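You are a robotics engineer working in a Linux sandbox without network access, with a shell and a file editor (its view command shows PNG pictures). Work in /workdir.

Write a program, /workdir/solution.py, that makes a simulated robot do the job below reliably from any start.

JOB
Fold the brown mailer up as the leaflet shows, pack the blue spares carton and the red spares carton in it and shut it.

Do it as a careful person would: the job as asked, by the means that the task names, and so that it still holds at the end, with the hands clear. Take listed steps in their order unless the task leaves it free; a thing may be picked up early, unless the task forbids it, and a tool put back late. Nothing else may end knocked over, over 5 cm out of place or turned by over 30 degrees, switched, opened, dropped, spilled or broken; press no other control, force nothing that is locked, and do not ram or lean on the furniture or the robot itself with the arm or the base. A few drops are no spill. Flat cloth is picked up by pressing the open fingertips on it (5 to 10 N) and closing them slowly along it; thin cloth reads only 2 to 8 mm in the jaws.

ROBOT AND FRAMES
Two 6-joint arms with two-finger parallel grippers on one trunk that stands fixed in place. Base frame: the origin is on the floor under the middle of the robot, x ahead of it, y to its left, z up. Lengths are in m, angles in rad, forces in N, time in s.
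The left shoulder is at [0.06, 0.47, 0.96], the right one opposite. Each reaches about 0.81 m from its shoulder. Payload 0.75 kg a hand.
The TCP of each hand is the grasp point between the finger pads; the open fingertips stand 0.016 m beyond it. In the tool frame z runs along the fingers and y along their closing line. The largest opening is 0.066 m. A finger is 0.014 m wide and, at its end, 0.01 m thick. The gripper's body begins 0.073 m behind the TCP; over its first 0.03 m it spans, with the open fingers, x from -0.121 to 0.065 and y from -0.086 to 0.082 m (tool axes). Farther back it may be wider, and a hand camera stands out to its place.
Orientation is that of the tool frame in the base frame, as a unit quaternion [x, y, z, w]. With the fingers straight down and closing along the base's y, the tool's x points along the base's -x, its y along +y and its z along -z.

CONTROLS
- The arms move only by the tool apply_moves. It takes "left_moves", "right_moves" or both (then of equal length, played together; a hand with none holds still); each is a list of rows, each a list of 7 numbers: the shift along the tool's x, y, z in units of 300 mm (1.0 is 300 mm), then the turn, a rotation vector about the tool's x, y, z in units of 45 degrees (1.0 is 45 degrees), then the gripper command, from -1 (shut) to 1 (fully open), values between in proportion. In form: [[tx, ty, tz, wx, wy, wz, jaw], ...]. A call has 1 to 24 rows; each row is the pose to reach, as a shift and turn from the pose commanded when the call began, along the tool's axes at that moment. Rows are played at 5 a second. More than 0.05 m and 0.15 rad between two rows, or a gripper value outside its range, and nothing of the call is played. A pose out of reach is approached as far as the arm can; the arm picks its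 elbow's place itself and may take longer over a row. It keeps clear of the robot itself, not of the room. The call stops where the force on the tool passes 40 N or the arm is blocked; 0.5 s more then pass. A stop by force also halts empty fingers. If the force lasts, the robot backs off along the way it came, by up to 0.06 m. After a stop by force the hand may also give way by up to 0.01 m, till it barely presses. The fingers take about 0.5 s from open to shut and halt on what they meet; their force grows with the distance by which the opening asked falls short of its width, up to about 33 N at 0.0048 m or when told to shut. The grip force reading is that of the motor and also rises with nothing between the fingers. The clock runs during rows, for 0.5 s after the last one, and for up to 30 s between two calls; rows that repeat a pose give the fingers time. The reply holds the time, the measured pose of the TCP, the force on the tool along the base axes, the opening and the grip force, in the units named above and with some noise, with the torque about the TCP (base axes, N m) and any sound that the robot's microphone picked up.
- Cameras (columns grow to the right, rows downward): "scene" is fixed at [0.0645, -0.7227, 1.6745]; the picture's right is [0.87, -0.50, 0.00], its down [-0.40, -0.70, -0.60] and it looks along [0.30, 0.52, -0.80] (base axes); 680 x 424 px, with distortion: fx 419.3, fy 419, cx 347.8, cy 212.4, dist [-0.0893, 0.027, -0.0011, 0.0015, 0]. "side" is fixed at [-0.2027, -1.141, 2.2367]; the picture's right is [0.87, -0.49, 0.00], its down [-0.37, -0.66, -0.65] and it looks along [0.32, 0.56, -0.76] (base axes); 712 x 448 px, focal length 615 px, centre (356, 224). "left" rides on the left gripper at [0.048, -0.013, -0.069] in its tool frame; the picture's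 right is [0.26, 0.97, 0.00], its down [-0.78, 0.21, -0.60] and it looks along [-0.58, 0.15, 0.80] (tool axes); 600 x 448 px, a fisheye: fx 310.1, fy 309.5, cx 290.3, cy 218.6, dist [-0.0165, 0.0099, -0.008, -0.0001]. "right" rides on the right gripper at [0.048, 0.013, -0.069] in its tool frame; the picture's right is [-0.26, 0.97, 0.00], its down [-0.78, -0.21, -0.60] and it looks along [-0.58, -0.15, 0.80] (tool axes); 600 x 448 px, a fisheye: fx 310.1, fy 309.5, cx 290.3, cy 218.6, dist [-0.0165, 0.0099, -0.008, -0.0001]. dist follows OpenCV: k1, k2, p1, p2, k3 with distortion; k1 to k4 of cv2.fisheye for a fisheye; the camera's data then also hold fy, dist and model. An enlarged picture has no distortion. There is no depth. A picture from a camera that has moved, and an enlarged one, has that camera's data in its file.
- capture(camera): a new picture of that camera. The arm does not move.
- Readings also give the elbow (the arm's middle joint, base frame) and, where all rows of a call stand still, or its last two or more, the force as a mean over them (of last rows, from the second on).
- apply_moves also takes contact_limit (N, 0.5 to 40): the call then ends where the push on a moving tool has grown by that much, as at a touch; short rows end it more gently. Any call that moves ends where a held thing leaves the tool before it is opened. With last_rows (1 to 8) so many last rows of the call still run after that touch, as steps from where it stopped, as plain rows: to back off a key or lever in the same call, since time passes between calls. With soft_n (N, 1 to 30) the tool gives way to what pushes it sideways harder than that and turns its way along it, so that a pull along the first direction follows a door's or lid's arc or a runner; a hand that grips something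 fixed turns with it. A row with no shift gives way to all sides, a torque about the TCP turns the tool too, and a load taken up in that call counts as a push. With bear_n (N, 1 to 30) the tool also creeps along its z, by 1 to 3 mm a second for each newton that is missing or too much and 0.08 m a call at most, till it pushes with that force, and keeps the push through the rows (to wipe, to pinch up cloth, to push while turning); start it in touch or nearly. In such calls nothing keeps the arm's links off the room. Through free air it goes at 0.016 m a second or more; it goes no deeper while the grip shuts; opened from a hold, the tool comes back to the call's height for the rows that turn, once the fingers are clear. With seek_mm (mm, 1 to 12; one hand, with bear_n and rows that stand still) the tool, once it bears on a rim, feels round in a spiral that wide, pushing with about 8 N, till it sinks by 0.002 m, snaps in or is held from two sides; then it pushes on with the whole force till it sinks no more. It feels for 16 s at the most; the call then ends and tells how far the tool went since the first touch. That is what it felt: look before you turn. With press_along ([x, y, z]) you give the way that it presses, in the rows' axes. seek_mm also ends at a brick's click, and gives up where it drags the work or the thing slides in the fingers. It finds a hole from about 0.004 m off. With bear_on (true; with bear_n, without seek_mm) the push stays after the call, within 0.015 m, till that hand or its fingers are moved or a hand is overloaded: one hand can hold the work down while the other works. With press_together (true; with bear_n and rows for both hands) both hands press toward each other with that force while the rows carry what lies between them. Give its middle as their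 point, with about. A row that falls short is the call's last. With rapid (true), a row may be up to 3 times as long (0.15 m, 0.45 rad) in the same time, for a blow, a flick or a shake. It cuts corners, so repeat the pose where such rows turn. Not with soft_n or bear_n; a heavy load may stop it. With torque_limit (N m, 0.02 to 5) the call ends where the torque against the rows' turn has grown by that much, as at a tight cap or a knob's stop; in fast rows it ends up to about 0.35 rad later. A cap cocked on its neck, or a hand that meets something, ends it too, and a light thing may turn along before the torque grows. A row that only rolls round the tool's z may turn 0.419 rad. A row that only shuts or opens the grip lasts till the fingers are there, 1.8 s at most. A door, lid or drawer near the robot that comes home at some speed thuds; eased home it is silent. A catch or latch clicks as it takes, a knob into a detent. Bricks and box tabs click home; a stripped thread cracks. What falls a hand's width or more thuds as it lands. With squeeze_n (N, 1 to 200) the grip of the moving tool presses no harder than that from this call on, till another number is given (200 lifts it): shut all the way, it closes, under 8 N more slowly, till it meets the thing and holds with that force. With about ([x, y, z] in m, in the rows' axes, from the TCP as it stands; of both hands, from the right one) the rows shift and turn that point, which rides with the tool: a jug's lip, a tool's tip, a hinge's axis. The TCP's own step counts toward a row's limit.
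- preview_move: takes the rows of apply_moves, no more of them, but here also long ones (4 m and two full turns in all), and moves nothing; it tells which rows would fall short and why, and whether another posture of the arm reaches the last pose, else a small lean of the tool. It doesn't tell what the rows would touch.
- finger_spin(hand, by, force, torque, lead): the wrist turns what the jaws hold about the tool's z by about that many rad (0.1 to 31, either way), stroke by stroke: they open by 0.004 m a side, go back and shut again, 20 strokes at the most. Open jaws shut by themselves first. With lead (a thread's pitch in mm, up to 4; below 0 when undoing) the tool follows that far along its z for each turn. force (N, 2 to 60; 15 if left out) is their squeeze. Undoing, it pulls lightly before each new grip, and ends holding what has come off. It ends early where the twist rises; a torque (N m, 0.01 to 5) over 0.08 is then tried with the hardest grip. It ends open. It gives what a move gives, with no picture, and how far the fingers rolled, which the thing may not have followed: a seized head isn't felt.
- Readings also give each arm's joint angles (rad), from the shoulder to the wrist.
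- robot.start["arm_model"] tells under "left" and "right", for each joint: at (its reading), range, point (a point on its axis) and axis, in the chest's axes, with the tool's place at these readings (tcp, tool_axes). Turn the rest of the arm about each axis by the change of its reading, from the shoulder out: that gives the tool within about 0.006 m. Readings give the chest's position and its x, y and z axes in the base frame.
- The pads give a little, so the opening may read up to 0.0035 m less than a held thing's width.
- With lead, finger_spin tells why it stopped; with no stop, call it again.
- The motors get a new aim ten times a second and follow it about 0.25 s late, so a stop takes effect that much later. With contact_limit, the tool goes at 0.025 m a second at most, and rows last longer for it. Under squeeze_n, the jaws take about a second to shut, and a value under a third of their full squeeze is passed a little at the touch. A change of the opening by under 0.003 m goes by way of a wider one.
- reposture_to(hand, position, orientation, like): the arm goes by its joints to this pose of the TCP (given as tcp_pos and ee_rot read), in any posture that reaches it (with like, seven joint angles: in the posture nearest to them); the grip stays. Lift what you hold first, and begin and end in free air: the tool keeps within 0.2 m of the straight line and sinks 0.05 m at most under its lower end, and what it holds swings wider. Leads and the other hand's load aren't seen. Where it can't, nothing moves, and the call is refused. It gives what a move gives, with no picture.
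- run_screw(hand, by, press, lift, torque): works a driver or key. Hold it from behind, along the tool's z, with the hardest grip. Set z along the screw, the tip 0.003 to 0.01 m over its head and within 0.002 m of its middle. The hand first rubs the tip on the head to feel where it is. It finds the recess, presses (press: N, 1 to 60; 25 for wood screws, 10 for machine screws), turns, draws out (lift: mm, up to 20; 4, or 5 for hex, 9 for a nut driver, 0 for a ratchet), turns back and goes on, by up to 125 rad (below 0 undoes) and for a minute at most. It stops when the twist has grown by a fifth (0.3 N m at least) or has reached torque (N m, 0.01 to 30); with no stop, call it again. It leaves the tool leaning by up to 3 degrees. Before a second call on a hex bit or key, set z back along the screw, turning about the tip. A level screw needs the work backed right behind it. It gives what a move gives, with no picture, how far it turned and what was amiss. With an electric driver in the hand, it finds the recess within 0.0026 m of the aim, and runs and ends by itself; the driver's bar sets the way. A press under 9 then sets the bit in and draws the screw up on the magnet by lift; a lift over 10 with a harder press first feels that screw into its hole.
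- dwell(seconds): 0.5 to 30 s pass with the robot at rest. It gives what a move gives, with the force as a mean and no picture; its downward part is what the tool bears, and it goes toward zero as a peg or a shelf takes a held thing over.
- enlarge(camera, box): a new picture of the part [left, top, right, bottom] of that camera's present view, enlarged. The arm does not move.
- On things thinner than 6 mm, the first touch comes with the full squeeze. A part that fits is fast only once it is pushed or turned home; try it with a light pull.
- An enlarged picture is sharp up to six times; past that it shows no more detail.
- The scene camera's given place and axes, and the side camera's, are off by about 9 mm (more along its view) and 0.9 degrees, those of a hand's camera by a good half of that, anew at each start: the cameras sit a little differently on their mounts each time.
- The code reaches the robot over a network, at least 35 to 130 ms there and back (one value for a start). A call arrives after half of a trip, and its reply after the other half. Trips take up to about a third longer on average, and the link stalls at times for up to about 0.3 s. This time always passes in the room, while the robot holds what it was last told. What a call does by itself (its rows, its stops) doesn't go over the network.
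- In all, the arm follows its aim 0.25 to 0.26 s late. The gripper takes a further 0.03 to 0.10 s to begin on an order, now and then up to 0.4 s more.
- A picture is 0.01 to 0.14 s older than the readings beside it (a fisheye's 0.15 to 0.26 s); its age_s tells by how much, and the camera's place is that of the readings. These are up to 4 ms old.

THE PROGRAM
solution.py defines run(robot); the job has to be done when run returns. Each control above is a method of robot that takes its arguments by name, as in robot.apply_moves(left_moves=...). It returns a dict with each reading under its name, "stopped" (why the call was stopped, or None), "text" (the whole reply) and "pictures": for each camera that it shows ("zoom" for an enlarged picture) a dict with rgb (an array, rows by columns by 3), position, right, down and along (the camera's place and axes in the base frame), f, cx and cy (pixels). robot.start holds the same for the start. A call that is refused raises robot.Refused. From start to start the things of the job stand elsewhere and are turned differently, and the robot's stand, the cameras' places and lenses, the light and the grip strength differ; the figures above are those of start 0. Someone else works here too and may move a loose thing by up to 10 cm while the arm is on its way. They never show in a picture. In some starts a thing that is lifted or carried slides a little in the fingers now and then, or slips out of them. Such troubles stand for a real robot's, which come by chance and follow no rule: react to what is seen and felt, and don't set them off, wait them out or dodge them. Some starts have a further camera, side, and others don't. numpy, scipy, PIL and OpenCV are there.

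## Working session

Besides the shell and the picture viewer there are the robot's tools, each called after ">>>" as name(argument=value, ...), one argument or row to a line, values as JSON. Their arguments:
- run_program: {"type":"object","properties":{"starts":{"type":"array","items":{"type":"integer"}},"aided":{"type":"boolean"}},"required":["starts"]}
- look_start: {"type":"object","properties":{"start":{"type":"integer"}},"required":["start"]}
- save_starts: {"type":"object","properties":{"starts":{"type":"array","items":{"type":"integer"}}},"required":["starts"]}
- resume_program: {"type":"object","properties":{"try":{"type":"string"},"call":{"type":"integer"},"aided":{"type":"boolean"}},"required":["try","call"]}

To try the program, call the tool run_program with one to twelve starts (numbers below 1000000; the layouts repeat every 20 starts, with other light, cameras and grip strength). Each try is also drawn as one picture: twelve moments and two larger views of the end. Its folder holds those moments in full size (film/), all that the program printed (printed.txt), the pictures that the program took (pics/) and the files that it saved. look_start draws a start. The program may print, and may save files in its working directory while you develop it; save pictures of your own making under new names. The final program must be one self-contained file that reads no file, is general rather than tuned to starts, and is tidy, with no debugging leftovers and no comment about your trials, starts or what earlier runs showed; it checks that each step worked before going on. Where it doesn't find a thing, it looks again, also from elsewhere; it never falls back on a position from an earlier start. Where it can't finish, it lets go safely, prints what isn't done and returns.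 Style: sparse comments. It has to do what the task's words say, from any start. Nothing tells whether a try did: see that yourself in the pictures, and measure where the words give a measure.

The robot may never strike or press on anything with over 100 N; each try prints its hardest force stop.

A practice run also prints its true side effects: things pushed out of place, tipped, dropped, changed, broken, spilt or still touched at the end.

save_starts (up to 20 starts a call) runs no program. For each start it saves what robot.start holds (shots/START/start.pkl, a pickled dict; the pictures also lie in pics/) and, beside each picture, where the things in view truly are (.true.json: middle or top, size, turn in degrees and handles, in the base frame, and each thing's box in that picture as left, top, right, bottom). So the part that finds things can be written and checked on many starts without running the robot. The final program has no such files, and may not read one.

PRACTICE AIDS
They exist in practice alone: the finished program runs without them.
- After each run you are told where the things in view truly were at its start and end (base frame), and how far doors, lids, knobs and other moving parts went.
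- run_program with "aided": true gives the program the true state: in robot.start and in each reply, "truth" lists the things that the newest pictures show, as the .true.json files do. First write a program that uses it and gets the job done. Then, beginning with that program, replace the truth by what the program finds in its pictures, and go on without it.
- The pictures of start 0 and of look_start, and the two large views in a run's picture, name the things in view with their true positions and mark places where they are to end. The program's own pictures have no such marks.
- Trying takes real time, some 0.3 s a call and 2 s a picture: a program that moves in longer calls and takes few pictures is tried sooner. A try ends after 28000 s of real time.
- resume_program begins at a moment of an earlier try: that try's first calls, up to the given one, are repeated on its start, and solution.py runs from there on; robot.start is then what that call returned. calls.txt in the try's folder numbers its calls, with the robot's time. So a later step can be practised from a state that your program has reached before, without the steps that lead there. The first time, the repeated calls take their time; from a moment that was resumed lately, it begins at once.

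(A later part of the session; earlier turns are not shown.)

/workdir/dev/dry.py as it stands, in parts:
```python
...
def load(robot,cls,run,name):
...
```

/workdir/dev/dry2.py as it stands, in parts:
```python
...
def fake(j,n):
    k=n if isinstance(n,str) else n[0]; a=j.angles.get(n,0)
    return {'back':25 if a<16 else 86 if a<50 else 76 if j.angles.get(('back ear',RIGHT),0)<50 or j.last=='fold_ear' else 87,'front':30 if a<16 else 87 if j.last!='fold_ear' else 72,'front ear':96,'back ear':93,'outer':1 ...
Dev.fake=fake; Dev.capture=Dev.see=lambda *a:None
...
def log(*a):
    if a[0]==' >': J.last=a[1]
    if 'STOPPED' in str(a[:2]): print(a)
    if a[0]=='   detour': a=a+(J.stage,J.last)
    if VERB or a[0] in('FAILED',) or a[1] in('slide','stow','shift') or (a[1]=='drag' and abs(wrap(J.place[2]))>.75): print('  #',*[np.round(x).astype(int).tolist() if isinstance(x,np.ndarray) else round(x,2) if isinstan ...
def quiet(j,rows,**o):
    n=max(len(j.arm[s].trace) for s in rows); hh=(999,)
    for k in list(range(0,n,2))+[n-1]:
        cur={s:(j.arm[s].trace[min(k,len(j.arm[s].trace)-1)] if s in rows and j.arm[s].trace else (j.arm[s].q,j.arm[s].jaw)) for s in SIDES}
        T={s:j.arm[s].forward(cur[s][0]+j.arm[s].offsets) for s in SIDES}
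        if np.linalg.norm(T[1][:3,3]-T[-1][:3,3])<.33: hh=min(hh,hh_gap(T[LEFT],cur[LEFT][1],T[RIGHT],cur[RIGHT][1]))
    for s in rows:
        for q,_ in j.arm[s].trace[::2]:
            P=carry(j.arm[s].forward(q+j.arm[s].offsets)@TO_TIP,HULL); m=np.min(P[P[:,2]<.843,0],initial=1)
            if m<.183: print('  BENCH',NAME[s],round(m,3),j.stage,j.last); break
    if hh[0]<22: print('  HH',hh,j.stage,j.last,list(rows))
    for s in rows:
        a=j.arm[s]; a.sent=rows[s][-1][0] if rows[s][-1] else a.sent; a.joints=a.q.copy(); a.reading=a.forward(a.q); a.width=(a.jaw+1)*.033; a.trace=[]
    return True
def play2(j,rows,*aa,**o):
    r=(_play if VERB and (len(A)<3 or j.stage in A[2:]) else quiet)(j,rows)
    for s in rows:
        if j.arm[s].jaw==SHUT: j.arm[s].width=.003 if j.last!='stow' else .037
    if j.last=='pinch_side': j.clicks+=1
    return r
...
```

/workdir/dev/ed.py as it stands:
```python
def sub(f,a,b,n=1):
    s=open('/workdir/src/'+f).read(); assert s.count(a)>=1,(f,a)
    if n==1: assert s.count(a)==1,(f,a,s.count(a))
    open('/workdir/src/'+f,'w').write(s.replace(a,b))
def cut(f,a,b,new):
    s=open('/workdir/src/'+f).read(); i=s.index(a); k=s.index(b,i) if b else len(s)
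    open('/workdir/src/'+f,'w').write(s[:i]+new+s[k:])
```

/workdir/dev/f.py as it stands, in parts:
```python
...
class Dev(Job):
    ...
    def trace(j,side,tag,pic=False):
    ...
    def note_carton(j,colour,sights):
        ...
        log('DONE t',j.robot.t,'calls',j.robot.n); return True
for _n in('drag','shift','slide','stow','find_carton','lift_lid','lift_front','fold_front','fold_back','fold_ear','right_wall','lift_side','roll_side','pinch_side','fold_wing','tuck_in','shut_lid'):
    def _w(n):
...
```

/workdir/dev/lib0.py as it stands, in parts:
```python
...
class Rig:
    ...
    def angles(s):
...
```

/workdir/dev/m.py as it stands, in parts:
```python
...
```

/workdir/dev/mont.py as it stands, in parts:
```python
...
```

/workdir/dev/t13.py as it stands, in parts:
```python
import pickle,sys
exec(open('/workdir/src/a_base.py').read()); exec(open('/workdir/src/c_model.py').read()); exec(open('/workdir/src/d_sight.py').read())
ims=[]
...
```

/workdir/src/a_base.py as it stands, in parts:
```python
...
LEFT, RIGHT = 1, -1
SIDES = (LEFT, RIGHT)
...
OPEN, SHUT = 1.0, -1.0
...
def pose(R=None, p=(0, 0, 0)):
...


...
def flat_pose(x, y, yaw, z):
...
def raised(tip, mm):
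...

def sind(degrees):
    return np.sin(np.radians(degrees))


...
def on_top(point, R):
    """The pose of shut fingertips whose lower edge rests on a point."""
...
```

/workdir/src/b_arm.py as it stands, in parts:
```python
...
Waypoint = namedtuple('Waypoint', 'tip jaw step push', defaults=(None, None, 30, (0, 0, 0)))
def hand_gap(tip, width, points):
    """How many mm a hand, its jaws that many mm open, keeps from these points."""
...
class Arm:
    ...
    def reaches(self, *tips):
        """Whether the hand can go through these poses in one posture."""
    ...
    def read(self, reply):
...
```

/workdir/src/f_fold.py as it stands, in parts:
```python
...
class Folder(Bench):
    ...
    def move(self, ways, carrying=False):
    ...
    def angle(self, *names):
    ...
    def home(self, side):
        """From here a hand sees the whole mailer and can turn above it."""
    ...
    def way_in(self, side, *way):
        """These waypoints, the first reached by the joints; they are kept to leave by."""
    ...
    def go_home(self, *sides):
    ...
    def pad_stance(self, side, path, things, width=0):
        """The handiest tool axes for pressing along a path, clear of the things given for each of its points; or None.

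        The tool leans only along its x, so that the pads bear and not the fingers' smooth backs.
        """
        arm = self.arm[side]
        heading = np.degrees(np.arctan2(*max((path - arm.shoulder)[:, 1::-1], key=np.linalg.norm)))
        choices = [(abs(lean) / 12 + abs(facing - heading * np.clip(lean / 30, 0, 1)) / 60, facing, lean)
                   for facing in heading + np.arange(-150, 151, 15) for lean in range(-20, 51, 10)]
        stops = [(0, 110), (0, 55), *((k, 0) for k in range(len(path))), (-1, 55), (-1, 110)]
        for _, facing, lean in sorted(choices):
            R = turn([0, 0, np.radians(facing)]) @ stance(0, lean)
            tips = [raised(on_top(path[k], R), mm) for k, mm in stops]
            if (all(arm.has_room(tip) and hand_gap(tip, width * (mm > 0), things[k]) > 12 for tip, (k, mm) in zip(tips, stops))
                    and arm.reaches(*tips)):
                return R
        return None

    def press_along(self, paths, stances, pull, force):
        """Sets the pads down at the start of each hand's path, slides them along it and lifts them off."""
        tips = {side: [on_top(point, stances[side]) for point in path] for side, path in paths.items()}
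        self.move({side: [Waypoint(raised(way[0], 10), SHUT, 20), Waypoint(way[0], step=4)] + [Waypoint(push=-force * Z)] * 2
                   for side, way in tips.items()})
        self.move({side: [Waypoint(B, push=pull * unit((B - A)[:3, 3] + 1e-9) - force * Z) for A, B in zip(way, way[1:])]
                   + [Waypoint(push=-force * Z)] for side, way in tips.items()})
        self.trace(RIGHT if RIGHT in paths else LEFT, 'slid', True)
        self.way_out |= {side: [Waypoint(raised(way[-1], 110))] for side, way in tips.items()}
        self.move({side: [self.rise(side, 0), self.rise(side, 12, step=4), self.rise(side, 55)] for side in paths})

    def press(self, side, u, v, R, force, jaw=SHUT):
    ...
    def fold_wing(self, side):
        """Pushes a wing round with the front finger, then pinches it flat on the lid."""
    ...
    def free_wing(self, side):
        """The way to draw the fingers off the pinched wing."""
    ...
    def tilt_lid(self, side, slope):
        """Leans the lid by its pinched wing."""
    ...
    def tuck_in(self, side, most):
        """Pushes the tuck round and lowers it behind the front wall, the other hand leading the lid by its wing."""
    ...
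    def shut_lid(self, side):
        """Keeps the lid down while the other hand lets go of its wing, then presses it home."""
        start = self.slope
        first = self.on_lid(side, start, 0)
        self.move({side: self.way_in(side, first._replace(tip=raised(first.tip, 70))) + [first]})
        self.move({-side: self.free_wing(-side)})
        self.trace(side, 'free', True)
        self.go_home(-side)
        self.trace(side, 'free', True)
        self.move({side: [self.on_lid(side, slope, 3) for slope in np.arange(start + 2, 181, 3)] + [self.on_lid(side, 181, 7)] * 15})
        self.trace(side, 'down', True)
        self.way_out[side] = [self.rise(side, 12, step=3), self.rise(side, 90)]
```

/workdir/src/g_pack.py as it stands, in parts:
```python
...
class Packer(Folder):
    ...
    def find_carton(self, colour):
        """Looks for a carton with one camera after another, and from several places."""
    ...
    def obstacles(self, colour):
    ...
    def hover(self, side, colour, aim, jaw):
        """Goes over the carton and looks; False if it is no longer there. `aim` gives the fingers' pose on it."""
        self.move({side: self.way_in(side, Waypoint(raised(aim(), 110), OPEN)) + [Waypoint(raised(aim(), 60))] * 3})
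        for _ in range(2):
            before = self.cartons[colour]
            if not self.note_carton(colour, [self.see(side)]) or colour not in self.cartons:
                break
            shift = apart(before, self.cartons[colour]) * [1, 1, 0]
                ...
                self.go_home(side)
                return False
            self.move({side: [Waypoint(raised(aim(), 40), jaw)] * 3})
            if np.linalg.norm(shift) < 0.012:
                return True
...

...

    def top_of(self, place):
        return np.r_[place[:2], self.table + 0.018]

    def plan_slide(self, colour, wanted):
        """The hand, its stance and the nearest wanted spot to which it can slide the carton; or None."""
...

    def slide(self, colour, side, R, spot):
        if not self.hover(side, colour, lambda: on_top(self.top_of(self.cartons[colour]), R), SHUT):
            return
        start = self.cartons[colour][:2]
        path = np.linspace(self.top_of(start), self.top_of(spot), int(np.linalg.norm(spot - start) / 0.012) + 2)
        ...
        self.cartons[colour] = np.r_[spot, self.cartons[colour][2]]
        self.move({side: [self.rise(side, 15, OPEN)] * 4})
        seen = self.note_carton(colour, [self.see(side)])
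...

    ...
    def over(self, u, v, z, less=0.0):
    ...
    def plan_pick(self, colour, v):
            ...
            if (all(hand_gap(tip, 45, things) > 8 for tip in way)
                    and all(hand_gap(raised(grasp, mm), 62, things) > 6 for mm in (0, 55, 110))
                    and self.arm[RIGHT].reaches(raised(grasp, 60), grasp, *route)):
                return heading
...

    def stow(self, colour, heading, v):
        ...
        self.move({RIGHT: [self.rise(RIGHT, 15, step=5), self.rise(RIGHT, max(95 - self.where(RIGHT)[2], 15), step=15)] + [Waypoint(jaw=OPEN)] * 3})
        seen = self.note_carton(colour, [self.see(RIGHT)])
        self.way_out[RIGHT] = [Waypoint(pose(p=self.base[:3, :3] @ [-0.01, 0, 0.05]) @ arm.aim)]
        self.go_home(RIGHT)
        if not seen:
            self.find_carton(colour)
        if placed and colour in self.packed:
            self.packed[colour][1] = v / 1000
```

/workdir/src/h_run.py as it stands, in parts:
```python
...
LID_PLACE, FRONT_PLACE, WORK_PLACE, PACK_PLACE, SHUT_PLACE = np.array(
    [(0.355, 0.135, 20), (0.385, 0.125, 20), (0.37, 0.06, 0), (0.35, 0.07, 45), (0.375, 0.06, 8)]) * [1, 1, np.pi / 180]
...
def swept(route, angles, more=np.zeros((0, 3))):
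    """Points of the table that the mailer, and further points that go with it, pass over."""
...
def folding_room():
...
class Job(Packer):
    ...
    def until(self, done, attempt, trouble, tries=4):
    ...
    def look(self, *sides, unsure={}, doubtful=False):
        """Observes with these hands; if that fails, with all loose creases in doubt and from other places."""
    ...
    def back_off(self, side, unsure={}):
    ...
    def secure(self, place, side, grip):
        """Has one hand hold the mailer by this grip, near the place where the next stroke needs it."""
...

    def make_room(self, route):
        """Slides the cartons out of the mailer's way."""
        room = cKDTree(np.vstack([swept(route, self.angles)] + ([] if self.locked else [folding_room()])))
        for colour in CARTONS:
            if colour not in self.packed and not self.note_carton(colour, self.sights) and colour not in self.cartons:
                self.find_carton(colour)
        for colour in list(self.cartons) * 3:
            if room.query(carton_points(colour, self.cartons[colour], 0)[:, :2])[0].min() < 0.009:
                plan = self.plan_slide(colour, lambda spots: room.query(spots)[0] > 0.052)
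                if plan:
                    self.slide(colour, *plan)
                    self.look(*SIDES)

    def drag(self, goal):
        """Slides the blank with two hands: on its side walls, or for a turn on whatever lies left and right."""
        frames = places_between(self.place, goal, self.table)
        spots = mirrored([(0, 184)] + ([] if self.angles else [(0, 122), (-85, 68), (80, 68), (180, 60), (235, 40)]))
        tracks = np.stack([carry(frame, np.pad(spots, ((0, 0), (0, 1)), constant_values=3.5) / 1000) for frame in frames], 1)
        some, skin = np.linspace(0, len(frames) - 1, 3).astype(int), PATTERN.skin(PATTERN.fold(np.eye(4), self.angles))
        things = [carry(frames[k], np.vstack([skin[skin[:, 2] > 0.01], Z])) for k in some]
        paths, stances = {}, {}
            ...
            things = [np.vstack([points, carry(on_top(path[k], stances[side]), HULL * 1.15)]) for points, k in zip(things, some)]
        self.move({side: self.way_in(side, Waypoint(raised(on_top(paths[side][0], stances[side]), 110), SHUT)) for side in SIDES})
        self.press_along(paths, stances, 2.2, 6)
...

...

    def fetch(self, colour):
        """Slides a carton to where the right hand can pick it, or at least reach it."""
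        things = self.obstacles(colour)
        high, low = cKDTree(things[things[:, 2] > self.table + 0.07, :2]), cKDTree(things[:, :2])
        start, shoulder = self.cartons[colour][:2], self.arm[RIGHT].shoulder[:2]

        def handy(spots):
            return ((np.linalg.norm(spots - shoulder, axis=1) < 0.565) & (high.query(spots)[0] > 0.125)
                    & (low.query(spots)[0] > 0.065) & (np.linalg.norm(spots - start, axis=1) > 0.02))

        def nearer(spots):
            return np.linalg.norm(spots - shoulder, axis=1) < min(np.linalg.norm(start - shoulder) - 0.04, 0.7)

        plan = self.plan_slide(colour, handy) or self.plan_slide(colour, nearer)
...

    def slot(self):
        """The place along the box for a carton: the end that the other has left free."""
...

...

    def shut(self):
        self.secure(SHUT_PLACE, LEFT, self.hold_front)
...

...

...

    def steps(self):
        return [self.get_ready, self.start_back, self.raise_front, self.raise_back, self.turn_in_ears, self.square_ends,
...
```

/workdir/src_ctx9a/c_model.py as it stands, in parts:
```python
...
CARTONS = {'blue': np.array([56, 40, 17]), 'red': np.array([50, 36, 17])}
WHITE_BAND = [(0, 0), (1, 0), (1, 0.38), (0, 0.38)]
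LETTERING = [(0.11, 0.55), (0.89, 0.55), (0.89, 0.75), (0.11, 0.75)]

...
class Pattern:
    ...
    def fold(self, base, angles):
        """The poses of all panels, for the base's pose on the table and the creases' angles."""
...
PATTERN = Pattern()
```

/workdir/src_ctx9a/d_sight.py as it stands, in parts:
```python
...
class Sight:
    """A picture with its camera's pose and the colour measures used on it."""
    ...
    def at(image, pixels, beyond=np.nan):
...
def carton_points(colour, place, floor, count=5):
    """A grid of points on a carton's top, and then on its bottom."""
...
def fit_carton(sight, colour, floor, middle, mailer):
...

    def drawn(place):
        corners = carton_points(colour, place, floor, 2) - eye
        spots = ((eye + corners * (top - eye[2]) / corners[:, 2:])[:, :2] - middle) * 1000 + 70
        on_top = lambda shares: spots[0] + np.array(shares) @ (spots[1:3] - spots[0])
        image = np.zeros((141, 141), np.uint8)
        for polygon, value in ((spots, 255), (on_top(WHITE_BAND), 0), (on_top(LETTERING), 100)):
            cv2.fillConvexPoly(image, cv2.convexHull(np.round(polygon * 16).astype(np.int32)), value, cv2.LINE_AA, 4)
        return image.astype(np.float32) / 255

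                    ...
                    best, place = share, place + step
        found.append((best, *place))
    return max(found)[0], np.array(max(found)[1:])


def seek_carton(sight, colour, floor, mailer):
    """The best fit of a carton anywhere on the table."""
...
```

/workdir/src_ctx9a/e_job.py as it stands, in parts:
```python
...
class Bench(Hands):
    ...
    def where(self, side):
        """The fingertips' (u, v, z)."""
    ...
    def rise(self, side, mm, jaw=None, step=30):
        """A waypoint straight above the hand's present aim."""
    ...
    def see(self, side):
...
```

```bash
cd /workdir; python3 - <<'E'
exec(open('/workdir/dev/ed.py').read())
cut('h_run.py','    def make_room(','    def drag(','''    def make_room(self, route):
        """Slides the cartons out of the mailer's way, and over to the right hand where only the left can reach them."""
        room = cKDTree(np.vstack([swept(route, self.angles)] + ([] if self.locked else [folding_room()])))
        clear = lambda spots: room.query(spots)[0] > 0.052
        handy = lambda spots: self.from_right(spots) < 0.705
        for colour in CARTONS:
            if colour not in self.packed and not self.note_carton(colour, self.sights) and colour not in self.cartons:
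                self.find_carton(colour)
        for _ in range(6):
            wishes = []
            for colour, place in self.cartons.items():
                in_way = room.query(carton_points(colour, place, 0)[:, :2])[0].min() < 0.009
                afar = self.from_right(place[:2]) > 0.72
                wishes += [(colour, wanted) for wanted, due in ((lambda spots: clear(spots) & handy(spots), in_way or afar),
                                                                (handy, afar), (clear, in_way)) if due]
            if not any(self.slide(*wish) for wish in wishes):
                return
            self.look(*SIDES)

''')
cut('h_run.py','    def fetch(','    def slot(','''    def fetch(self, colour):
        """Slides a carton to where the right hand can pick it, or at least reach it."""
        things, start = self.obstacles(colour), self.cartons[colour][:2]
        high, low = cKDTree(things[things[:, 2] > self.table + 0.07, :2]), cKDTree(things[:, :2])

        def handy(spots):
            return ((self.from_right(spots) < 0.565) & (high.query(spots)[0] > 0.125)
                    & (low.query(spots)[0] > 0.065) & (np.linalg.norm(spots - start, axis=1) > 0.02))

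        return (self.slide(colour, handy)
                or self.slide(colour, lambda spots: self.from_right(spots) < min(self.from_right(start) - 0.04, 0.7)))

''')
sub('g_pack.py','''    def slide(self, colour, side, R, spot):
        if not self.hover(side, colour, lambda: on_top(self.top_of(self.cartons[colour]), R), SHUT):
            return
''','''    def slide(self, colour, wanted):
        """Tries to slide a carton to one of the wanted spots; False if there is no way."""
        plan = self.plan_slide(colour, wanted)
        if plan:
            self.slide_to(colour, *plan)
        return bool(plan)

    def slide_to(self, colour, side, R, spot):
        if not self.hover(side, colour, lambda: on_top(self.top_of(self.cartons[colour]), R), SHUT):
            return
''')
sub('g_pack.py','''    def top_of(''','''    def from_right(self, spots):
        return np.linalg.norm(spots - self.arm[RIGHT].shoulder[:2], axis=-1)

    def top_of(''')
E
sed -i "s/'shift','slide',/'shift','slide_to',/" dev/f.py; sed -i "s/a\[1\] in('slide','stow','shift')/a[1] in('slide_to','stow')/; s/if hh\[0\]<22/if hh[0]<15/" dev/dry2.py; dev/mk.sh all; (python3 dev/dry2.py 8,0,1,2,3,4,5,6,7,9 > v/d1.txt 2>&1 &) ; time python3 dev/dry2.py 10,11,12,13,14,15,16,17,18,19 > v/d2.txt 2>&1; sleep 20; cat v/d1.txt v/d2.txt | cut -c1-200
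```

```text
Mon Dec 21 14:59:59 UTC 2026
start 8 [ 0.35  0.13 -0.49] [0.65 0.11 2.83] [ 0.64 -0.07  1.36]
  #  > slide_to blue 1 f-54/l50 [616, 16]
  #  > slide_to blue 1 f-39/l39 [592, -8]
  #  > slide_to blue -1 f55/l39 [436, -104]
  #  > stow blue 5.97 32
  #  > slide_to red -1 f34/l39 [436, -104]
  #  > stow red 1.36 -32.0
start 0 [0.39 0.15 0.35] [ 0.54 -0.16  1.55] [ 0.56 -0.    2.76]
  #  > stow blue 1.55 32
  #  > slide_to red -1 f72/l39 [436, -104]
  #  > stow red 5.9 -32.0
start 1 [0.38 0.2  0.09] [ 0.55 -0.17 -1.97] [ 0.55 -0.03  1.87]
  #  > stow blue 1.17 32
  #  > slide_to red -1 f57/l29 [436, -104]
  #  > stow red 1.87 -32.0
start 2 [0.35 0.13 0.61] [ 0.42 -0.15  0.52] [ 0.58 -0.14  1.69]
  #  > slide_to blue -1 f7/l0 [496, -140]
  #  > stow blue 0.52 32
  #  > stow red 1.55 -32.0
start 3 [0.45 0.16 0.33] [ 0.41 -0.14 -0.61] [ 0.63 -0.08  2.69]
  #  > slide_to blue -1 f7/l0 [496, -140]
  #  > stow blue -0.61 32
  #  > slide_to red -1 f34/l39 [436, -104]
  #  > stow red 5.83 -32.0
start 4 [ 0.32  0.09 -0.02] [ 0.46 -0.13  1.71] [ 0.53 -0.17 -1.03]
  #  > slide_to blue -1 f23/l20 [544, -80]
  #  > stow blue 1.57 32
  #  > stow red 2.11 -32.0
start 5 [ 0.34  0.09 -0.03] [ 0.58 -0.12 -2.86] [ 0.49 -0.1   0.61]
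  #  > slide_to red -1 f24/l20 [556, -56]
  #  > stow blue 0.28 32
  #  > stow red 0.61 -32.0
start 6 [0.43 0.15 2.53] [ 0.38 -0.14  1.19] [ 0.56 -0.12 -2.36]
  #  > drag [425, 87, 1581]
  #  > drag [394, 103, 631]
  #  > stow blue 1.19 32
  #  > stow red 0.79 -32.0
start 7 [0.31 0.06 0.1 ] [ 0.46 -0.13  0.72] [ 0.56 -0.12 -0.09]
  #  > slide_to blue -1 f42/l29 [544, -20]
  #  > stow red -0.09 32
  #  > slide_to blue -1 f72/l29 [436, -104]
  #  > stow blue 0.72 -32.0
start 9 [ 0.37  0.09 -0.31] [ 0.49 -0.15  1.69] [ 0.57 -0.14  0.33]
  #  > stow blue 1.69 32
  #  > stow red 0.33 -32.0
start 10 [ 0.32 -0.   -0.24] [ 0.67 -0.16  0.1 ] [ 0.49 -0.2   2.58]
  #  > stow red 5.72 32
  #  > slide_to blue -1 f26/l29 [520, -152]
  #  > stow blue 0.1 -32.0
start 11 [ 0.38  0.07 -0.31] [ 0.42 -0.16 -1.59] [ 0.67 -0.19  1.01]
  #  > slide_to blue -1 f3/l0 [544, -152]
  #  > stow blue 1.55 32
  #  > slide_to red -1 f25/l29 [532, -176]
  #  > stow red 1.01 -32.0
start 12 [ 0.4   0.21 -0.07] [ 0.52 -0.1  -1.76] [0.57 0.   2.34]
  #  > stow blue 1.38 32
  #  > slide_to red -1 f72/l39 [436, -104]
  #  > stow red 2.34 -32.0
start 13 [0.32 0.03 0.21] [ 0.61 -0.04  0.35] [ 0.58 -0.14 -2.34]
  #  > stow red 0.8 32
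  #  > slide_to blue -1 f37/l39 [436, -104]
  #  > stow blue 0.35 -32.0
start 14 [0.39 0.08 2.57] [ 0.56 -0.02  2.04] [ 0.55 -0.15  0.21]
  #  > slide_to blue -1 f41/l29 [592, -92]
  #  > drag [427, 87, 1616]
  #  > drag [395, 102, 666]
  #  > stow red 0.21 32
  #  > slide_to blue -1 f35/l29 [436, -104]
  #  > stow blue 2.04 -32.0
start 15 [ 0.35  0.13 -0.51] [ 0.46 -0.1  -1.19] [ 0.61 -0.09 -2.76]
  #  > slide_to blue -1 f7/l10 [532, -104]
  #  > stow blue 1.95 32
  #  > slide_to red -1 f34/l29 [436, -104]
  #  > stow red 0.38 -32.0
start 16 [0.32 0.06 0.14] [ 0.68 -0.16 -0.52] [ 0.62 -0.05  3.05]
  #  > slide_to blue -1 f26/l39 [520, -152]
  #  > stow blue -0.52 32
  #  > slide_to red -1 f36/l39 [436, -104]
  #  > stow red 6.2 -32.0
start 17 [0.37 0.01 2.39] [ 0.59 -0.1  -1.31] [ 0.67 -0.18  0.59]
  #  > drag [420, 87, 1441]
  #  > drag [391, 107, 491]
  #  > slide_to blue -1 f19/l20 [436, -104]
  #  > stow blue 1.83 32
  #  > slide_to red -1 f25/l29 [532, -176]
  #  > stow red 0.73 -32.0
start 18 [0.39 0.13 0.37] [ 0.57 -0.09  1.2 ] [ 0.68 -0.17  0.87]
  #  > stow blue 1.2 32
  #  > slide_to red -1 f26/l39 [532, -164]
  #  > stow red 0.87 -32.0
start 19 [0.35 0.02 0.44] [ 0.62 -0.11  2.74] [ 0.52 -0.14 -0.66]
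  #  > stow red -0.66 32
  #  > slide_to blue -1 f32/l29 [436, -104]
  #  > stow blue 5.88 -32.0
real	4m51.930s
user	4m49.448s
sys	0m0.204s
```

```bash
cd /workdir; python3 - <<'E'
exec(open('/workdir/dev/ed.py').read())
sub('d_sight.py','''    def drawn(place):
        corners = carton_points(colour, place, floor, 2) - eye
        spots = ((eye + corners * (top - eye[2]) / corners[:, 2:])[:, :2] - middle) * 1000 + 70
        on_top = lambda shares: spots[0] + np.array(shares) @ (spots[1:3] - spots[0])
        image = np.zeros((141, 141), np.uint8)
        for polygon, value in ((spots, 255), (on_top(WHITE_BAND), 0), (on_top(LETTERING), 100)):
''','''    light = sight.at(sight.light, pixels, 0)
    printed = np.abs(light / (cv2.GaussianBlur(light, (0, 0), 2.5) + 1) - 1) * known * (seen < 0.3)

    def drawn(place, text=False):
        corners = carton_points(colour, place, floor, 2) - eye
        spots = ((eye + corners * (top - eye[2]) / corners[:, 2:])[:, :2] - middle) * 1000 + 70
        face = lambda shares: spots[0] + np.array(shares) @ (spots[1:3] - spots[0])
        image = np.zeros((141, 141), np.uint8)
        for polygon, value in [(face(BLACK_TEXT), 255)] if text else [(spots, 255), (face(WHITE_BAND), 0), (face(LETTERING), 100)]:
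''')
sub('d_sight.py','''        found.append((best, *place))
    return max(found)[0], np.array(max(found)[1:])
''','''        found.append((best + min(np.average(printed, weights=drawn(place, True) + 1e-9), 0.12), best, *place))
    return max(found)[1], np.array(max(found)[2:])
''')
sub('c_model.py','''LETTERING =''','''BLACK_TEXT = [(0.15, 0.11), (0.85, 0.11), (0.85, 0.26), (0.15, 0.26)]
LETTERING =''')
E
cat > dev/t27.py <<'E'
import json,glob,pickle,sys,time,numpy as np
exec(''.join(open(f).read() for f in sorted(glob.glob('/workdir/src/[a-e]_*.py'))))
out=[]
for f in sorted(glob.glob('/workdir/runs/%s*/c[0-9]*.pkl'%sys.argv[1])):
    S,c,place,table,ang,t=pickle.load(open(f,'rb')); poses=PATTERN.fold(flat_pose(*place,table),ang); ss=[]
    if not t: continue
    for l,p in S: x=Sight(l); x.pose=p; ss.append(x)
    sh,pl=max((seek_carton(x,c,table,poses) for x in ss),key=lambda a:a[0])
    e=np.round(np.r_[(pl[:2]-t['centre'][:2])*1000,(np.degrees(pl[2])-t['yaw']+180)%360-180]) if pl is not None else np.full(3,99)
    out.append(sh)
    if sh<.55 or np.linalg.norm(e[:2])>8 or abs(e[2])>8: print(f[14:],c,'%.2f'%sh,e)
print(len(out),np.percentile(out,[5,50]))
E
time python3 dev/t27.py 063; python3 dev/t27.py 062
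```

```text
063_start0/c033.pkl blue 0.78 [  3. -10.   5.]
063_start0/c078.pkl blue 0.37 [ 5. -2.  1.]
063_start0/c079.pkl blue 0.58 [-15.  30. 176.]
063_start14/c003.pkl red 0.81 [-3. -8.  7.]
063_start14/c009.pkl red 0.81 [-3. -8.  7.]
063_start14/c012.pkl red 0.82 [-3. -8.  6.]
063_start14/c015.pkl red 0.81 [-3. -9.  7.]
063_start14/c018.pkl red 0.80 [-2. -9.  7.]
063_start14/c021.pkl red 0.81 [-2. -9.  7.]
063_start14/c024.pkl red 0.81 [-2. -9.  8.]
063_start14/c027.pkl red 0.80 [-3. -8.  6.]
063_start3/c015.pkl blue 0.74 [-3. -2. -9.]
063_start6/c024.pkl blue 0.49 [  -7.   25. -180.]
063_start8/c002.pkl blue 0.57 [-10.  -0. -46.]
063_start8/c003.pkl red 0.79 [-3. -0.  9.]
063_start8/c004.pkl blue 0.57 [-10.  -0. -46.]
063_start8/c005.pkl red 0.79 [-3. -0.  9.]
101 [0.62218875 0.79735994]
062_start19/c064.pkl red 0.64 [ -7.   7. 180.]
10 [0.6756114  0.80457851]
real	0m42.254s
user	0m40.485s
sys	0m1.848s
```

```bash
cd /workdir; python3 dev/m.py 063_start6 2 0.8 c024 c022
```

```text
/workdir/runs/063_start6 2
```

View /workdir/v/m.png

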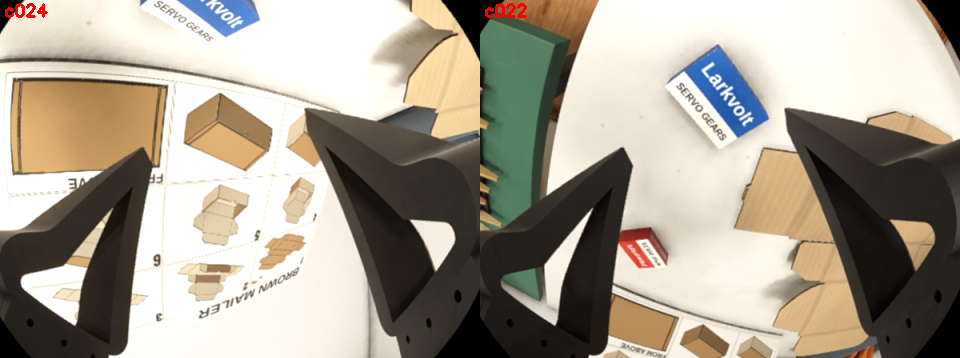

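```bash
cd /workdir; python3 - <<'E'
exec(open('/workdir/dev/ed.py').read())
sub('a_base.py','''def sind(''','''def backed(tip, mm):
    """The pose drawn back along the fingers, which keeps their aim in the camera's view, and then raised."""
    return raised(tip @ pose(p=(0, 0, -min(mm, 60) / 1000)), max(mm - 60, 0))


def sind(''')
sub('f_fold.py','''        stops = [(0, 110), (0, 55), *((k, 0) for k in range(len(path))), (-1, 55), (-1, 110)]''','''        stops = [(0, 120), (0, 60), *((k, 0) for k in range(len(path))), (-1, 60), (-1, 120)]''')
sub('f_fold.py','tips = [raised(on_top(path[k], R), mm) for k, mm in stops]','tips = [backed(on_top(path[k], R), mm) for k, mm in stops]')
sub('f_fold.py','''        self.way_out |= {side: [Waypoint(raised(way[-1], 110))] for side, way in tips.items()}
        self.move({side: [self.rise(side, 0), self.rise(side, 12, step=4), self.rise(side, 55)] for side in paths})
''','''        self.way_out |= {side: [Waypoint(backed(way[-1], 120))] for side, way in tips.items()}
        self.move({side: [self.rise(side, 0), self.rise(side, 12, step=4), Waypoint(backed(way[-1], 60))] for side, way in tips.items()})
''')
sub('f_fold.py','''[Waypoint(raised(way[0], 10), SHUT, 20), Waypoint(way[0], step=4)]''','''[Waypoint(raised(way[0], 10), SHUT, 20), Waypoint(way[0], step=4)]''')
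sub('h_run.py','''self.way_in(side, Waypoint(raised(on_top(paths[side][0], stances[side]), 110), SHUT)) for side in SIDES})''','''self.way_in(side, *(Waypoint(backed(on_top(paths[side][0], stances[side]), mm), SHUT) for mm in (120, 60)))
                   for side in SIDES})''')
sub('g_pack.py','Waypoint(raised(aim(), 110), OPEN)) + [Waypoint(raised(aim(), 60))] * 3','Waypoint(backed(aim(), 120), OPEN)) + [Waypoint(backed(aim(), 60))] * 3')
sub('g_pack.py','[Waypoint(raised(aim(), 40), jaw)] * 3','[Waypoint(backed(aim(), 45), jaw)] * 3')
sub('g_pack.py','[self.rise(side, 15, OPEN)] * 4','[Waypoint(jaw=OPEN)] * 4')
sub('g_pack.py','hand_gap(raised(grasp, mm), 62, things) > 6 for mm in (0, 55, 110))','hand_gap(backed(grasp, mm), 62, things) > 6 for mm in (0, 60, 120))')
sub('g_pack.py','reaches(raised(grasp, 60), grasp','reaches(backed(grasp, 120), grasp')
sub('g_pack.py','''        seen = self.note_carton(colour, [self.see(RIGHT)])
        self.way_out[RIGHT] = [''','''        seen = self.note_carton(colour, [self.see(RIGHT)])
        for u, aside in ((-35, -25), (-20, 30)):
            if placed and not seen:
                self.move({RIGHT: [Waypoint(self.over(u, v + aside, 105))] * 3})
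                seen = self.note_carton(colour, [self.see(RIGHT)])
        self.way_out[RIGHT] = [''')
cut('h_run.py','    def shut(self):','    def steps(','''    def catch_wing(self):
        """Folds the right wing flat on the lid and keeps both pinched, to lead the lid by."""
        def attempt():
            if self.hold and self.hold[0] == RIGHT or self.slope < 110:
                self.secure(SHUT_PLACE, LEFT, self.hold_front)
            self.fold_wing(RIGHT)
            if not pinched():
                self.move({RIGHT: self.free_wing(RIGHT)})
                self.back_off(RIGHT, {wing: (0, 125)})

        wing, pinched = ('wing', RIGHT), lambda: 0.0035 < self.arm[RIGHT].width < 0.009 and self.where(RIGHT)[2] > 70
        self.until(pinched, attempt, 'the right wing could not be folded')
        self.angles[wing], self.hold = 172, None
        self.go_home(LEFT)

    def shut(self):
        def lead_in():
            self.catch_wing()
            self.tilt_lid(RIGHT, 130)
            self.look(LEFT)
            self.tuck_in(LEFT, 118)
            self.back_off(LEFT, {'tuck': (20, 115)})

        def press_home():
            heights.append(self.shut_lid(LEFT))
            self.angles |= {'lid': 90, 'tuck': 90, ('wing', RIGHT): 101}
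            self.go_home(LEFT)
            self.look(*SIDES, unsure={'lid': (45, 95)})

        heights = [np.inf]
        self.until(lambda: self.angle('tuck') > 90, lead_in, 'the tuck would not go in')
        self.until(lambda: heights[-1] < 66 and self.angle('lid') > 76, press_home, 'the lid would not stay shut')

''')
sub('h_run.py','''            if self.hold and self.hold[0] == RIGHT or self.slope < 110:
''','''            if self.slope < 110:
''')
sub('f_fold.py','''        """Keeps the lid down while the other hand lets go of its wing, then presses it home."""''','''        """Keeps the lid down while the other hand lets go of its wing, then presses it home; gives the height reached."""''')
sub('f_fold.py','''        self.move({-side: self.free_wing(-side)})
        self.trace(side, 'free', True)
        self.go_home(-side)
        self.trace(side, 'free', True)
''','''        if self.arm[-side].jaw == SHUT:
            self.move({-side: self.free_wing(-side)})
            self.go_home(-side)
        self.trace(side, 'free', True)
''')
sub('f_fold.py','''[self.rise(side, 12, step=3), self.rise(side, 90)]''','''[self.rise(side, 12, step=3), self.rise(side, 90)]
        return self.where(side)[2]
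''')
s=open('/workdir/dev/dry2.py').read()
s=s.replace("j.arm[s].width=.003 if","j.arm[s].width=.005 if").replace("'tuck':103}","'tuck':103,'lid':90}")
open('/workdir/dev/dry2.py','w').write(s)
E
dev/mk.sh all; (python3 dev/dry2.py 8,0,6,14 > v/d1.txt 2>&1 &) ; time python3 dev/dry2.py 11,16,17,7 > v/d2.txt 2>&1; sleep 20; cat v/d1.txt v/d2.txt | cut -c1-200
```

```text
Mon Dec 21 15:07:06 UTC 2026
start 8 [ 0.35  0.13 -0.49] [0.65 0.11 2.83] [ 0.64 -0.07  1.36]
  #  > slide_to blue 1 f-56/l39 [580, 4]
  #  > slide_to blue -1 f72/l50 [436, -104]
  #  > stow blue 5.97 32
  #  > slide_to red -1 f34/l39 [436, -104]
  #  > stow red 1.36 -32.0
start 0 [0.39 0.15 0.35] [ 0.54 -0.16  1.55] [ 0.56 -0.    2.76]
  #  > stow blue 1.55 32
  #  > slide_to red -1 f72/l39 [436, -104]
  #  > stow red 5.9 -32.0
start 6 [0.43 0.15 2.53] [ 0.38 -0.14  1.19] [ 0.56 -0.12 -2.36]
  #  > drag [425, 87, 1581]
  #  > drag [394, 103, 631]
  #  > stow blue 1.19 32
  #  > stow red 0.79 -32.0
start 14 [0.39 0.08 2.57] [ 0.56 -0.02  2.04] [ 0.55 -0.15  0.21]
  #  > slide_to blue -1 f41/l29 [592, -92]
  #  > drag [427, 87, 1616]
  #  > drag [395, 102, 666]
  #  > stow red 0.21 32
  #  > slide_to blue -1 f20/l20 [436, -104]
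  #  > stow blue 2.04 -32.0
start 11 [ 0.38  0.07 -0.31] [ 0.42 -0.16 -1.59] [ 0.67 -0.19  1.01]
  #  > slide_to blue -1 f3/l0 [544, -152]
  #  > stow blue 1.55 32
  #  > slide_to red -1 f25/l29 [532, -176]
  #  > stow red 1.01 -32.0
start 16 [0.32 0.06 0.14] [ 0.68 -0.16 -0.52] [ 0.62 -0.05  3.05]
  #  > slide_to blue -1 f26/l29 [520, -152]
  #  > stow blue -0.52 32
  #  > slide_to red -1 f36/l39 [436, -104]
  #  > stow red 6.2 -32.0
start 17 [0.37 0.01 2.39] [ 0.59 -0.1  -1.31] [ 0.67 -0.18  0.59]
  #  > drag [420, 87, 1441]
  #  > drag [391, 107, 491]
  #  > slide_to blue -1 f19/l20 [436, -104]
  #  > stow blue 1.83 32
  #  > slide_to red -1 f25/l29 [532, -176]
  #  > stow red 0.73 -32.0
start 7 [0.31 0.06 0.1 ] [ 0.46 -0.13  0.72] [ 0.56 -0.12 -0.09]
  #  > slide_to blue -1 f42/l20 [544, -20]
  #  > stow red -0.09 32
  #  > slide_to blue -1 f72/l29 [436, -104]
  #  > stow blue 0.72 -32.0
real	2m0.067s
user	1m59.068s
sys	0m0.195s
```

>>> run_program(
  starts=[106,108,114,111,103,101,102,104,117,112],
  aided=true,
)

```text
start 106: the program ran to its end; ended at 1020 s after 466 calls; force stops 0; side effects: none; picture: runs/064_start106/film.png
truly, at the start (base frame, m): brown mailer middle [0.434, 0.153, 0.741], turned 55.0 degrees; blue spares carton middle [0.379, -0.137, 0.748], turned 68.0 degrees; brown mailer inside top [0.43, 0.156, 0.743], turned 55.0 degrees; red spares carton middle [0.558, -0.118, 0.748], turned -135.0 degrees; brown mailer back wall middle [0.367, 0.199, 0.741], turned to -0.0 degrees (shut 90.0, open 0.0); brown mailer lid middle [0.303, 0.244, 0.741], turned to -0.0 degrees (shut 90.0, open 0.0); brown mailer right back ear middle [0.433, 0.291, 0.741], turned to 0.0 degrees (shut 90.0, open 0.0); brown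 mailer left inner wall middle [0.327, 0.0, 0.741], turned to -0.0 degrees (shut 90.0, open 0.0); brown mailer right lid wing middle [0.361, 0.329, 0.741], turned to 0.0 degrees (shut 90.0, open 0.0); brown mailer left back ear middle [0.305, 0.106, 0.741], turned to 0.0 degrees (shut 90.0, open 0.0); brown mailer left lid wing middle [0.244, 0.16, 0.741], turned to 0.0 degrees (shut 90.0, open 0.0); brown mailer tuck flap middle [0.241, 0.287, 0.741], turned to -0.0 degrees (shut 90.0, open 0.0); brown mailer left wall top middle [0.345, 0.026, 0.741], turned to -0.0 degrees (shut 90.0, open 0.0); brown mailer right outer wall middle [0.504, 0.254, 0.741], turned to -0.0 degrees (shut 90.0, open 0.0); brown mailer left outer wall middle [0.364, 0.053, 0.741], turned to -0.0 degrees (shut 90.0, open 0.0); brown mailer left front ear middle [0.434, 0.016, 0.741], turned to -0.0 degrees (shut 90.0, open 0.0)
truly, at the end (base frame, m): brown mailer middle [0.374, 0.056, 0.741], turned -90.0 degrees; blue spares carton middle [0.363, 0.088, 0.751], turned 0.0 degrees; brown mailer inside top [0.378, 0.056, 0.743], turned -90.0 degrees; red spares carton middle [0.365, 0.022, 0.751], turned -179.0 degrees; brown mailer right wall top middle [0.374, -0.034, 0.8], turned to 80.6 degrees (shut 90.0, open 0.0); brown mailer left wall top middle [0.373, 0.146, 0.8], turned to 80.9 degrees (shut 90.0, open 0.0); brown mailer right outer wall middle [0.374, -0.037, 0.771], turned to 89.6 degrees (shut 90.0, open 0.0); brown mailer right inner wall middle [0.374, -0.03, 0.772], turned to 98.6 degrees (shut 90.0, open 0.0); brown mailer right front ear middle [0.342, -0.034, 0.772], turned to 89.4 degrees (shut 90.0, open 0.0); brown mailer right lid wing middle [0.375, -0.021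, 0.777], turned to 103.3 degrees (shut 90.0, open 0.0); brown mailer right back ear middle [0.403, -0.034, 0.769], turned to 89.5 degrees (shut 90.0, open 0.0); brown mailer left outer wall middle [0.373, 0.15, 0.771], turned to 89.6 degrees (shut 90.0, open 0.0); brown mailer left front ear middle [0.34, 0.146, 0.772], turned to 89.5 degrees (shut 90.0, open 0.0); brown mailer left inner wall middle [0.373, 0.143, 0.772], turned to 98.3 degrees (shut 90.0, open 0.0); brown mailer left lid wing middle [0.374, 0.134, 0.776], turned to 100.3 degrees (shut 90.0, open 0.0); brown mailer left back ear middle [0.401, 0.146, 0.769], turned to 89.5 degrees (shut 90.0, open 0.0)
truly, parts that move: brown mailer back wall turns from 90 (shut) to 0 (open) degrees: -0 at the start, -0 to 144.6 on the way, 91.3 at the end; brown mailer lid turns from 90 (shut) to 0 (open) degrees: -0 at the start, -0.6 to 91.4 on the way, 91.3 at the end; brown mailer right back ear turns from 90 (shut) to 0 (open) degrees: 0 at the start, -18.6 to 163.2 on the way, 89.5 at the end; brown mailer left inner wall turns from 90 (shut) to 0 (open) degrees: -0 at the start, -0 to 106.4 on the way, 98.3 at the end; brown mailer right lid wing turns from 90 (shut) to 0 (open) degrees: 0 at the start, 0 to 172 on the way, 103.3 at the end; brown mailer left back ear turns from 90 (shut) to 0 (open) degrees: 0 at the start, -18.6 to 167.2 on the way, 89.5 at the end; brown mailer left lid wing turns from 90 (shut) to 0 (open) degrees: 0 at the start, 0 to 172 on the way, 100.3 at the end; brown mailer tuck flap turns from 90 (shut) to 0 (open) degrees: -0 at the start, -0 to 116.1 on the way, 88 at the end

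start 108: the program ran to its end; ended at 795 s after 370 calls; force stops 0; side effects: none; picture: runs/064_start108/film.png
truly, at the start (base frame, m): brown mailer middle [0.347, 0.131, 0.741], turned -118.0 degrees; blue spares carton middle [0.654, 0.114, 0.748], turned 162.0 degrees; brown mailer inside top [0.351, 0.129, 0.743], turned -118.0 degrees; red spares carton middle [0.64, -0.074, 0.748], turned 78.0 degrees; wing jig middle [0.539, -0.57, 0.763], turned -90.0 degrees; brown mailer left front ear middle [0.33, 0.268, 0.741], turned to -0.0 degrees (shut 90.0, open 0.0); brown mailer left outer wall middle [0.405, 0.239, 0.741], turned to -0.0 degrees (shut 90.0, open 0.0); brown mailer left wall top middle [0.42, 0.268, 0.741], turned to -0.0 degrees (shut 90.0, open 0.0); brown mailer front wall middle [0.276, 0.169, 0.741], turned to 0.0 degrees (shut 90.0, open 0.0); brown mailer left inner wall middle [0.435, 0.295, 0.741], turned to -0.0 degrees (shut 90.0, open 0.0); brown mailer left back ear middle [0.47, 0.193, 0.741], turned to 0.0 degrees (shut 90.0, open 0.0); brown mailer back wall middle [0.418, 0.093, 0.741], turned to -0.0 degrees (shut 90.0, open 0.0); spruce spar middle [0.7, -0.57, 0.761], turned -90.0 degrees; brown mailer right front ear middle [0.224, 0.069, 0.741], turned to -0.0 degrees (shut 90.0, open 0.0); brown mailer left lid wing middle [0.537, 0.147, 0.741], turned to 0.0 degrees (shut 90.0, open 0.0); brown mailer right outer wall middle [0.289, 0.023, 0.741], turned to -0.0 degrees (shut 90.0, open 0.0)
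truly, at the end (base frame, m): brown mailer middle [0.357, 0.067, 0.741], turned -45.0 degrees; blue spares carton middle [0.582, 0.003, 0.748], turned 152.0 degrees; brown mailer inside top [0.36, 0.069, 0.743], turned -45.0 degrees; red spares carton middle [0.331, 0.085, 0.751], turned 44.0 degrees; brown mailer left lid wing middle [0.327, 0.182, 0.849], turned to 1.0 degrees (shut 90.0, open 0.0); brown mailer tuck flap middle [0.403, 0.112, 0.924], turned to 0.4 degrees (shut 90.0, open 0.0); brown mailer left wall top middle [0.293, 0.131, 0.8], turned to 82.0 degrees (shut 90.0, open 0.0); brown mailer right wall top middle [0.42, 0.002, 0.8], turned to 82.3 degrees (shut 90.0, open 0.0); brown mailer left back ear middle [0.316, 0.153, 0.771], turned to 89.4 degrees (shut 90.0, open 0.0); fifth rib middle [0.459, -0.273, 0.762], turned 0.0 degrees; brown mailer right front ear middle [0.399, -0.018, 0.77], turned to 89.4 degrees (shut 90.0, open 0.0); brown mailer lid middle [0.4, 0.109, 0.849], turned to 2.3 degrees (shut 90.0, open 0.0); brown mailer right lid wing middle [0.472, 0.035, 0.849], turned to 1.2 degrees (shut 90.0, open 0.0); brown mailer left outer wall middle [0.291, 0.133, 0.771], turned to 89.5 degrees (shut 90.0, open 0.0); third rib middle [0.491, -0.269, 0.762], turned 0.0 degrees; brown mailer left inner wall middle [0.296, 0.128, 0.772], turned to 97.2 degrees (shut 90.0, open 0.0)
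truly, parts that move: brown mailer left front ear turns from 90 (shut) to 0 (open) degrees: -0 at the start, -31.1 to 170.3 on the way, 89.4 at the end; brown mailer left outer wall turns from 90 (shut) to 0 (open) degrees: -0 at the start, -0 to 90.7 on the way, 89.5 at the end; brown mailer left wall top turns from 90 (shut) to 0 (open) degrees: -0 at the start, -1.1 to 89.5 on the way, 82 at the end; brown mailer front wall turns from 90 (shut) to 0 (open) degrees: 0 at the start, 0 to 147.7 on the way, 88.6 at the end; brown mailer left inner wall turns from 90 (shut) to 0 (open) degrees: -0 at the start, -0.8 to 106.8 on the way, 97.2 at the end; brown mailer left back ear turns from 90 (shut) to 0 (open) degrees: 0 at the start, -19.5 to 167.6 on the way, 89.4 at the end; brown mailer back wall turns from 90 (shut) to 0 (open) degrees: -0 at the start, -0 to 144.9 on the way, 84 at the end; brown mailer right front ear turns from 90 (shut) to 0 (open) degrees: -0 at the start, -31.1 to 172 on the way, 89.4 at the end
FAILED pack a carton is out of reach

start 114: the program ran to its end; ended at 983 s after 458 calls; force stops 0; side effects: none; picture: runs/064_start114/film.png
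truly, at the start (base frame, m): brown mailer middle [0.394, 0.075, 0.741], turned 57.0 degrees; blue spares carton middle [0.564, -0.021, 0.748], turned 117.0 degrees; brown mailer inside top [0.39, 0.077, 0.743], turned 57.0 degrees; red spares carton middle [0.545, -0.152, 0.748], turned 12.0 degrees; wing jig middle [0.539, -0.67, 0.763], turned -90.0 degrees; brown mailer lid middle [0.26, 0.162, 0.741], turned to -0.0 degrees (shut 90.0, open 0.0); brown mailer back wall middle [0.326, 0.119, 0.741], turned to -0.0 degrees (shut 90.0, open 0.0); brown mailer left lid wing middle [0.204, 0.076, 0.741], turned to 0.0 degrees (shut 90.0, open 0.0); brown mailer left back ear middle [0.266, 0.024, 0.741], turned to 0.0 degrees (shut 90.0, open 0.0); brown mailer tuck flap middle [0.197, 0.203, 0.741], turned to -0.0 degrees (shut 90.0, open 0.0); brown mailer right lid wing middle [0.316, 0.248, 0.741], turned to 0.0 degrees (shut 90.0, open 0.0); brown mailer left outer wall middle [0.327, -0.028, 0.741], turned to -0.0 degrees (shut 90.0, open 0.0); brown mailer right back ear middle [0.389, 0.212, 0.741], turned to 0.0 degrees (shut 90.0, open 0.0); brown mailer left wall top middle [0.309, -0.055, 0.741], turned to -0.0 degrees (shut 90.0, open 0.0); brown mailer left inner wall middle [0.292, -0.081, 0.741], turned to 0.0 degrees (shut 90.0, open 0.0); brown mailer right outer wall middle [0.46, 0.178, 0.741], turned to -0.0 degrees (shut 90.0, open 0.0)
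truly, at the end (base frame, m): brown mailer middle [0.371, 0.06, 0.741], turned -84.0 degrees; blue spares carton middle [0.366, 0.026, 0.751], turned 7.0 degrees; brown mailer inside top [0.375, 0.06, 0.743], turned -84.0 degrees; red spares carton middle [0.357, 0.09, 0.751], turned 5.0 degrees; brown mailer right wall top middle [0.38, -0.03, 0.8], turned to 81.1 degrees (shut 90.0, open 0.0); brown mailer left wall top middle [0.363, 0.149, 0.8], turned to 80.6 degrees (shut 90.0, open 0.0); brown mailer right outer wall middle [0.38, -0.033, 0.771], turned to 89.6 degrees (shut 90.0, open 0.0); brown mailer right front ear middle [0.347, -0.033, 0.772], turned to 89.7 degrees (shut 90.0, open 0.0); brown mailer right inner wall middle [0.38, -0.026, 0.772], turned to 98.1 degrees (shut 90.0, open 0.0); brown mailer right lid wing middle [0.38, -0.017, 0.777], turned to 103.3 degrees (shut 90.0, open 0.0); brown mailer right back ear middle [0.408, -0.027, 0.769], turned to 89.5 degrees (shut 90.0, open 0.0); brown mailer left outer wall middle [0.362, 0.153, 0.771], turned to 89.6 degrees (shut 90.0, open 0.0); brown mailer left inner wall middle [0.363, 0.146, 0.772], turned to 98.6 degrees (shut 90.0, open 0.0); brown mailer left front ear middle [0.33, 0.146, 0.772], turned to 89.7 degrees (shut 90.0, open 0.0); brown mailer left lid wing middle [0.365, 0.138, 0.776], turned to 100.3 degrees (shut 90.0, open 0.0); brown mailer left back ear middle [0.391, 0.152, 0.769], turned to 89.5 degrees (shut 90.0, open 0.0)
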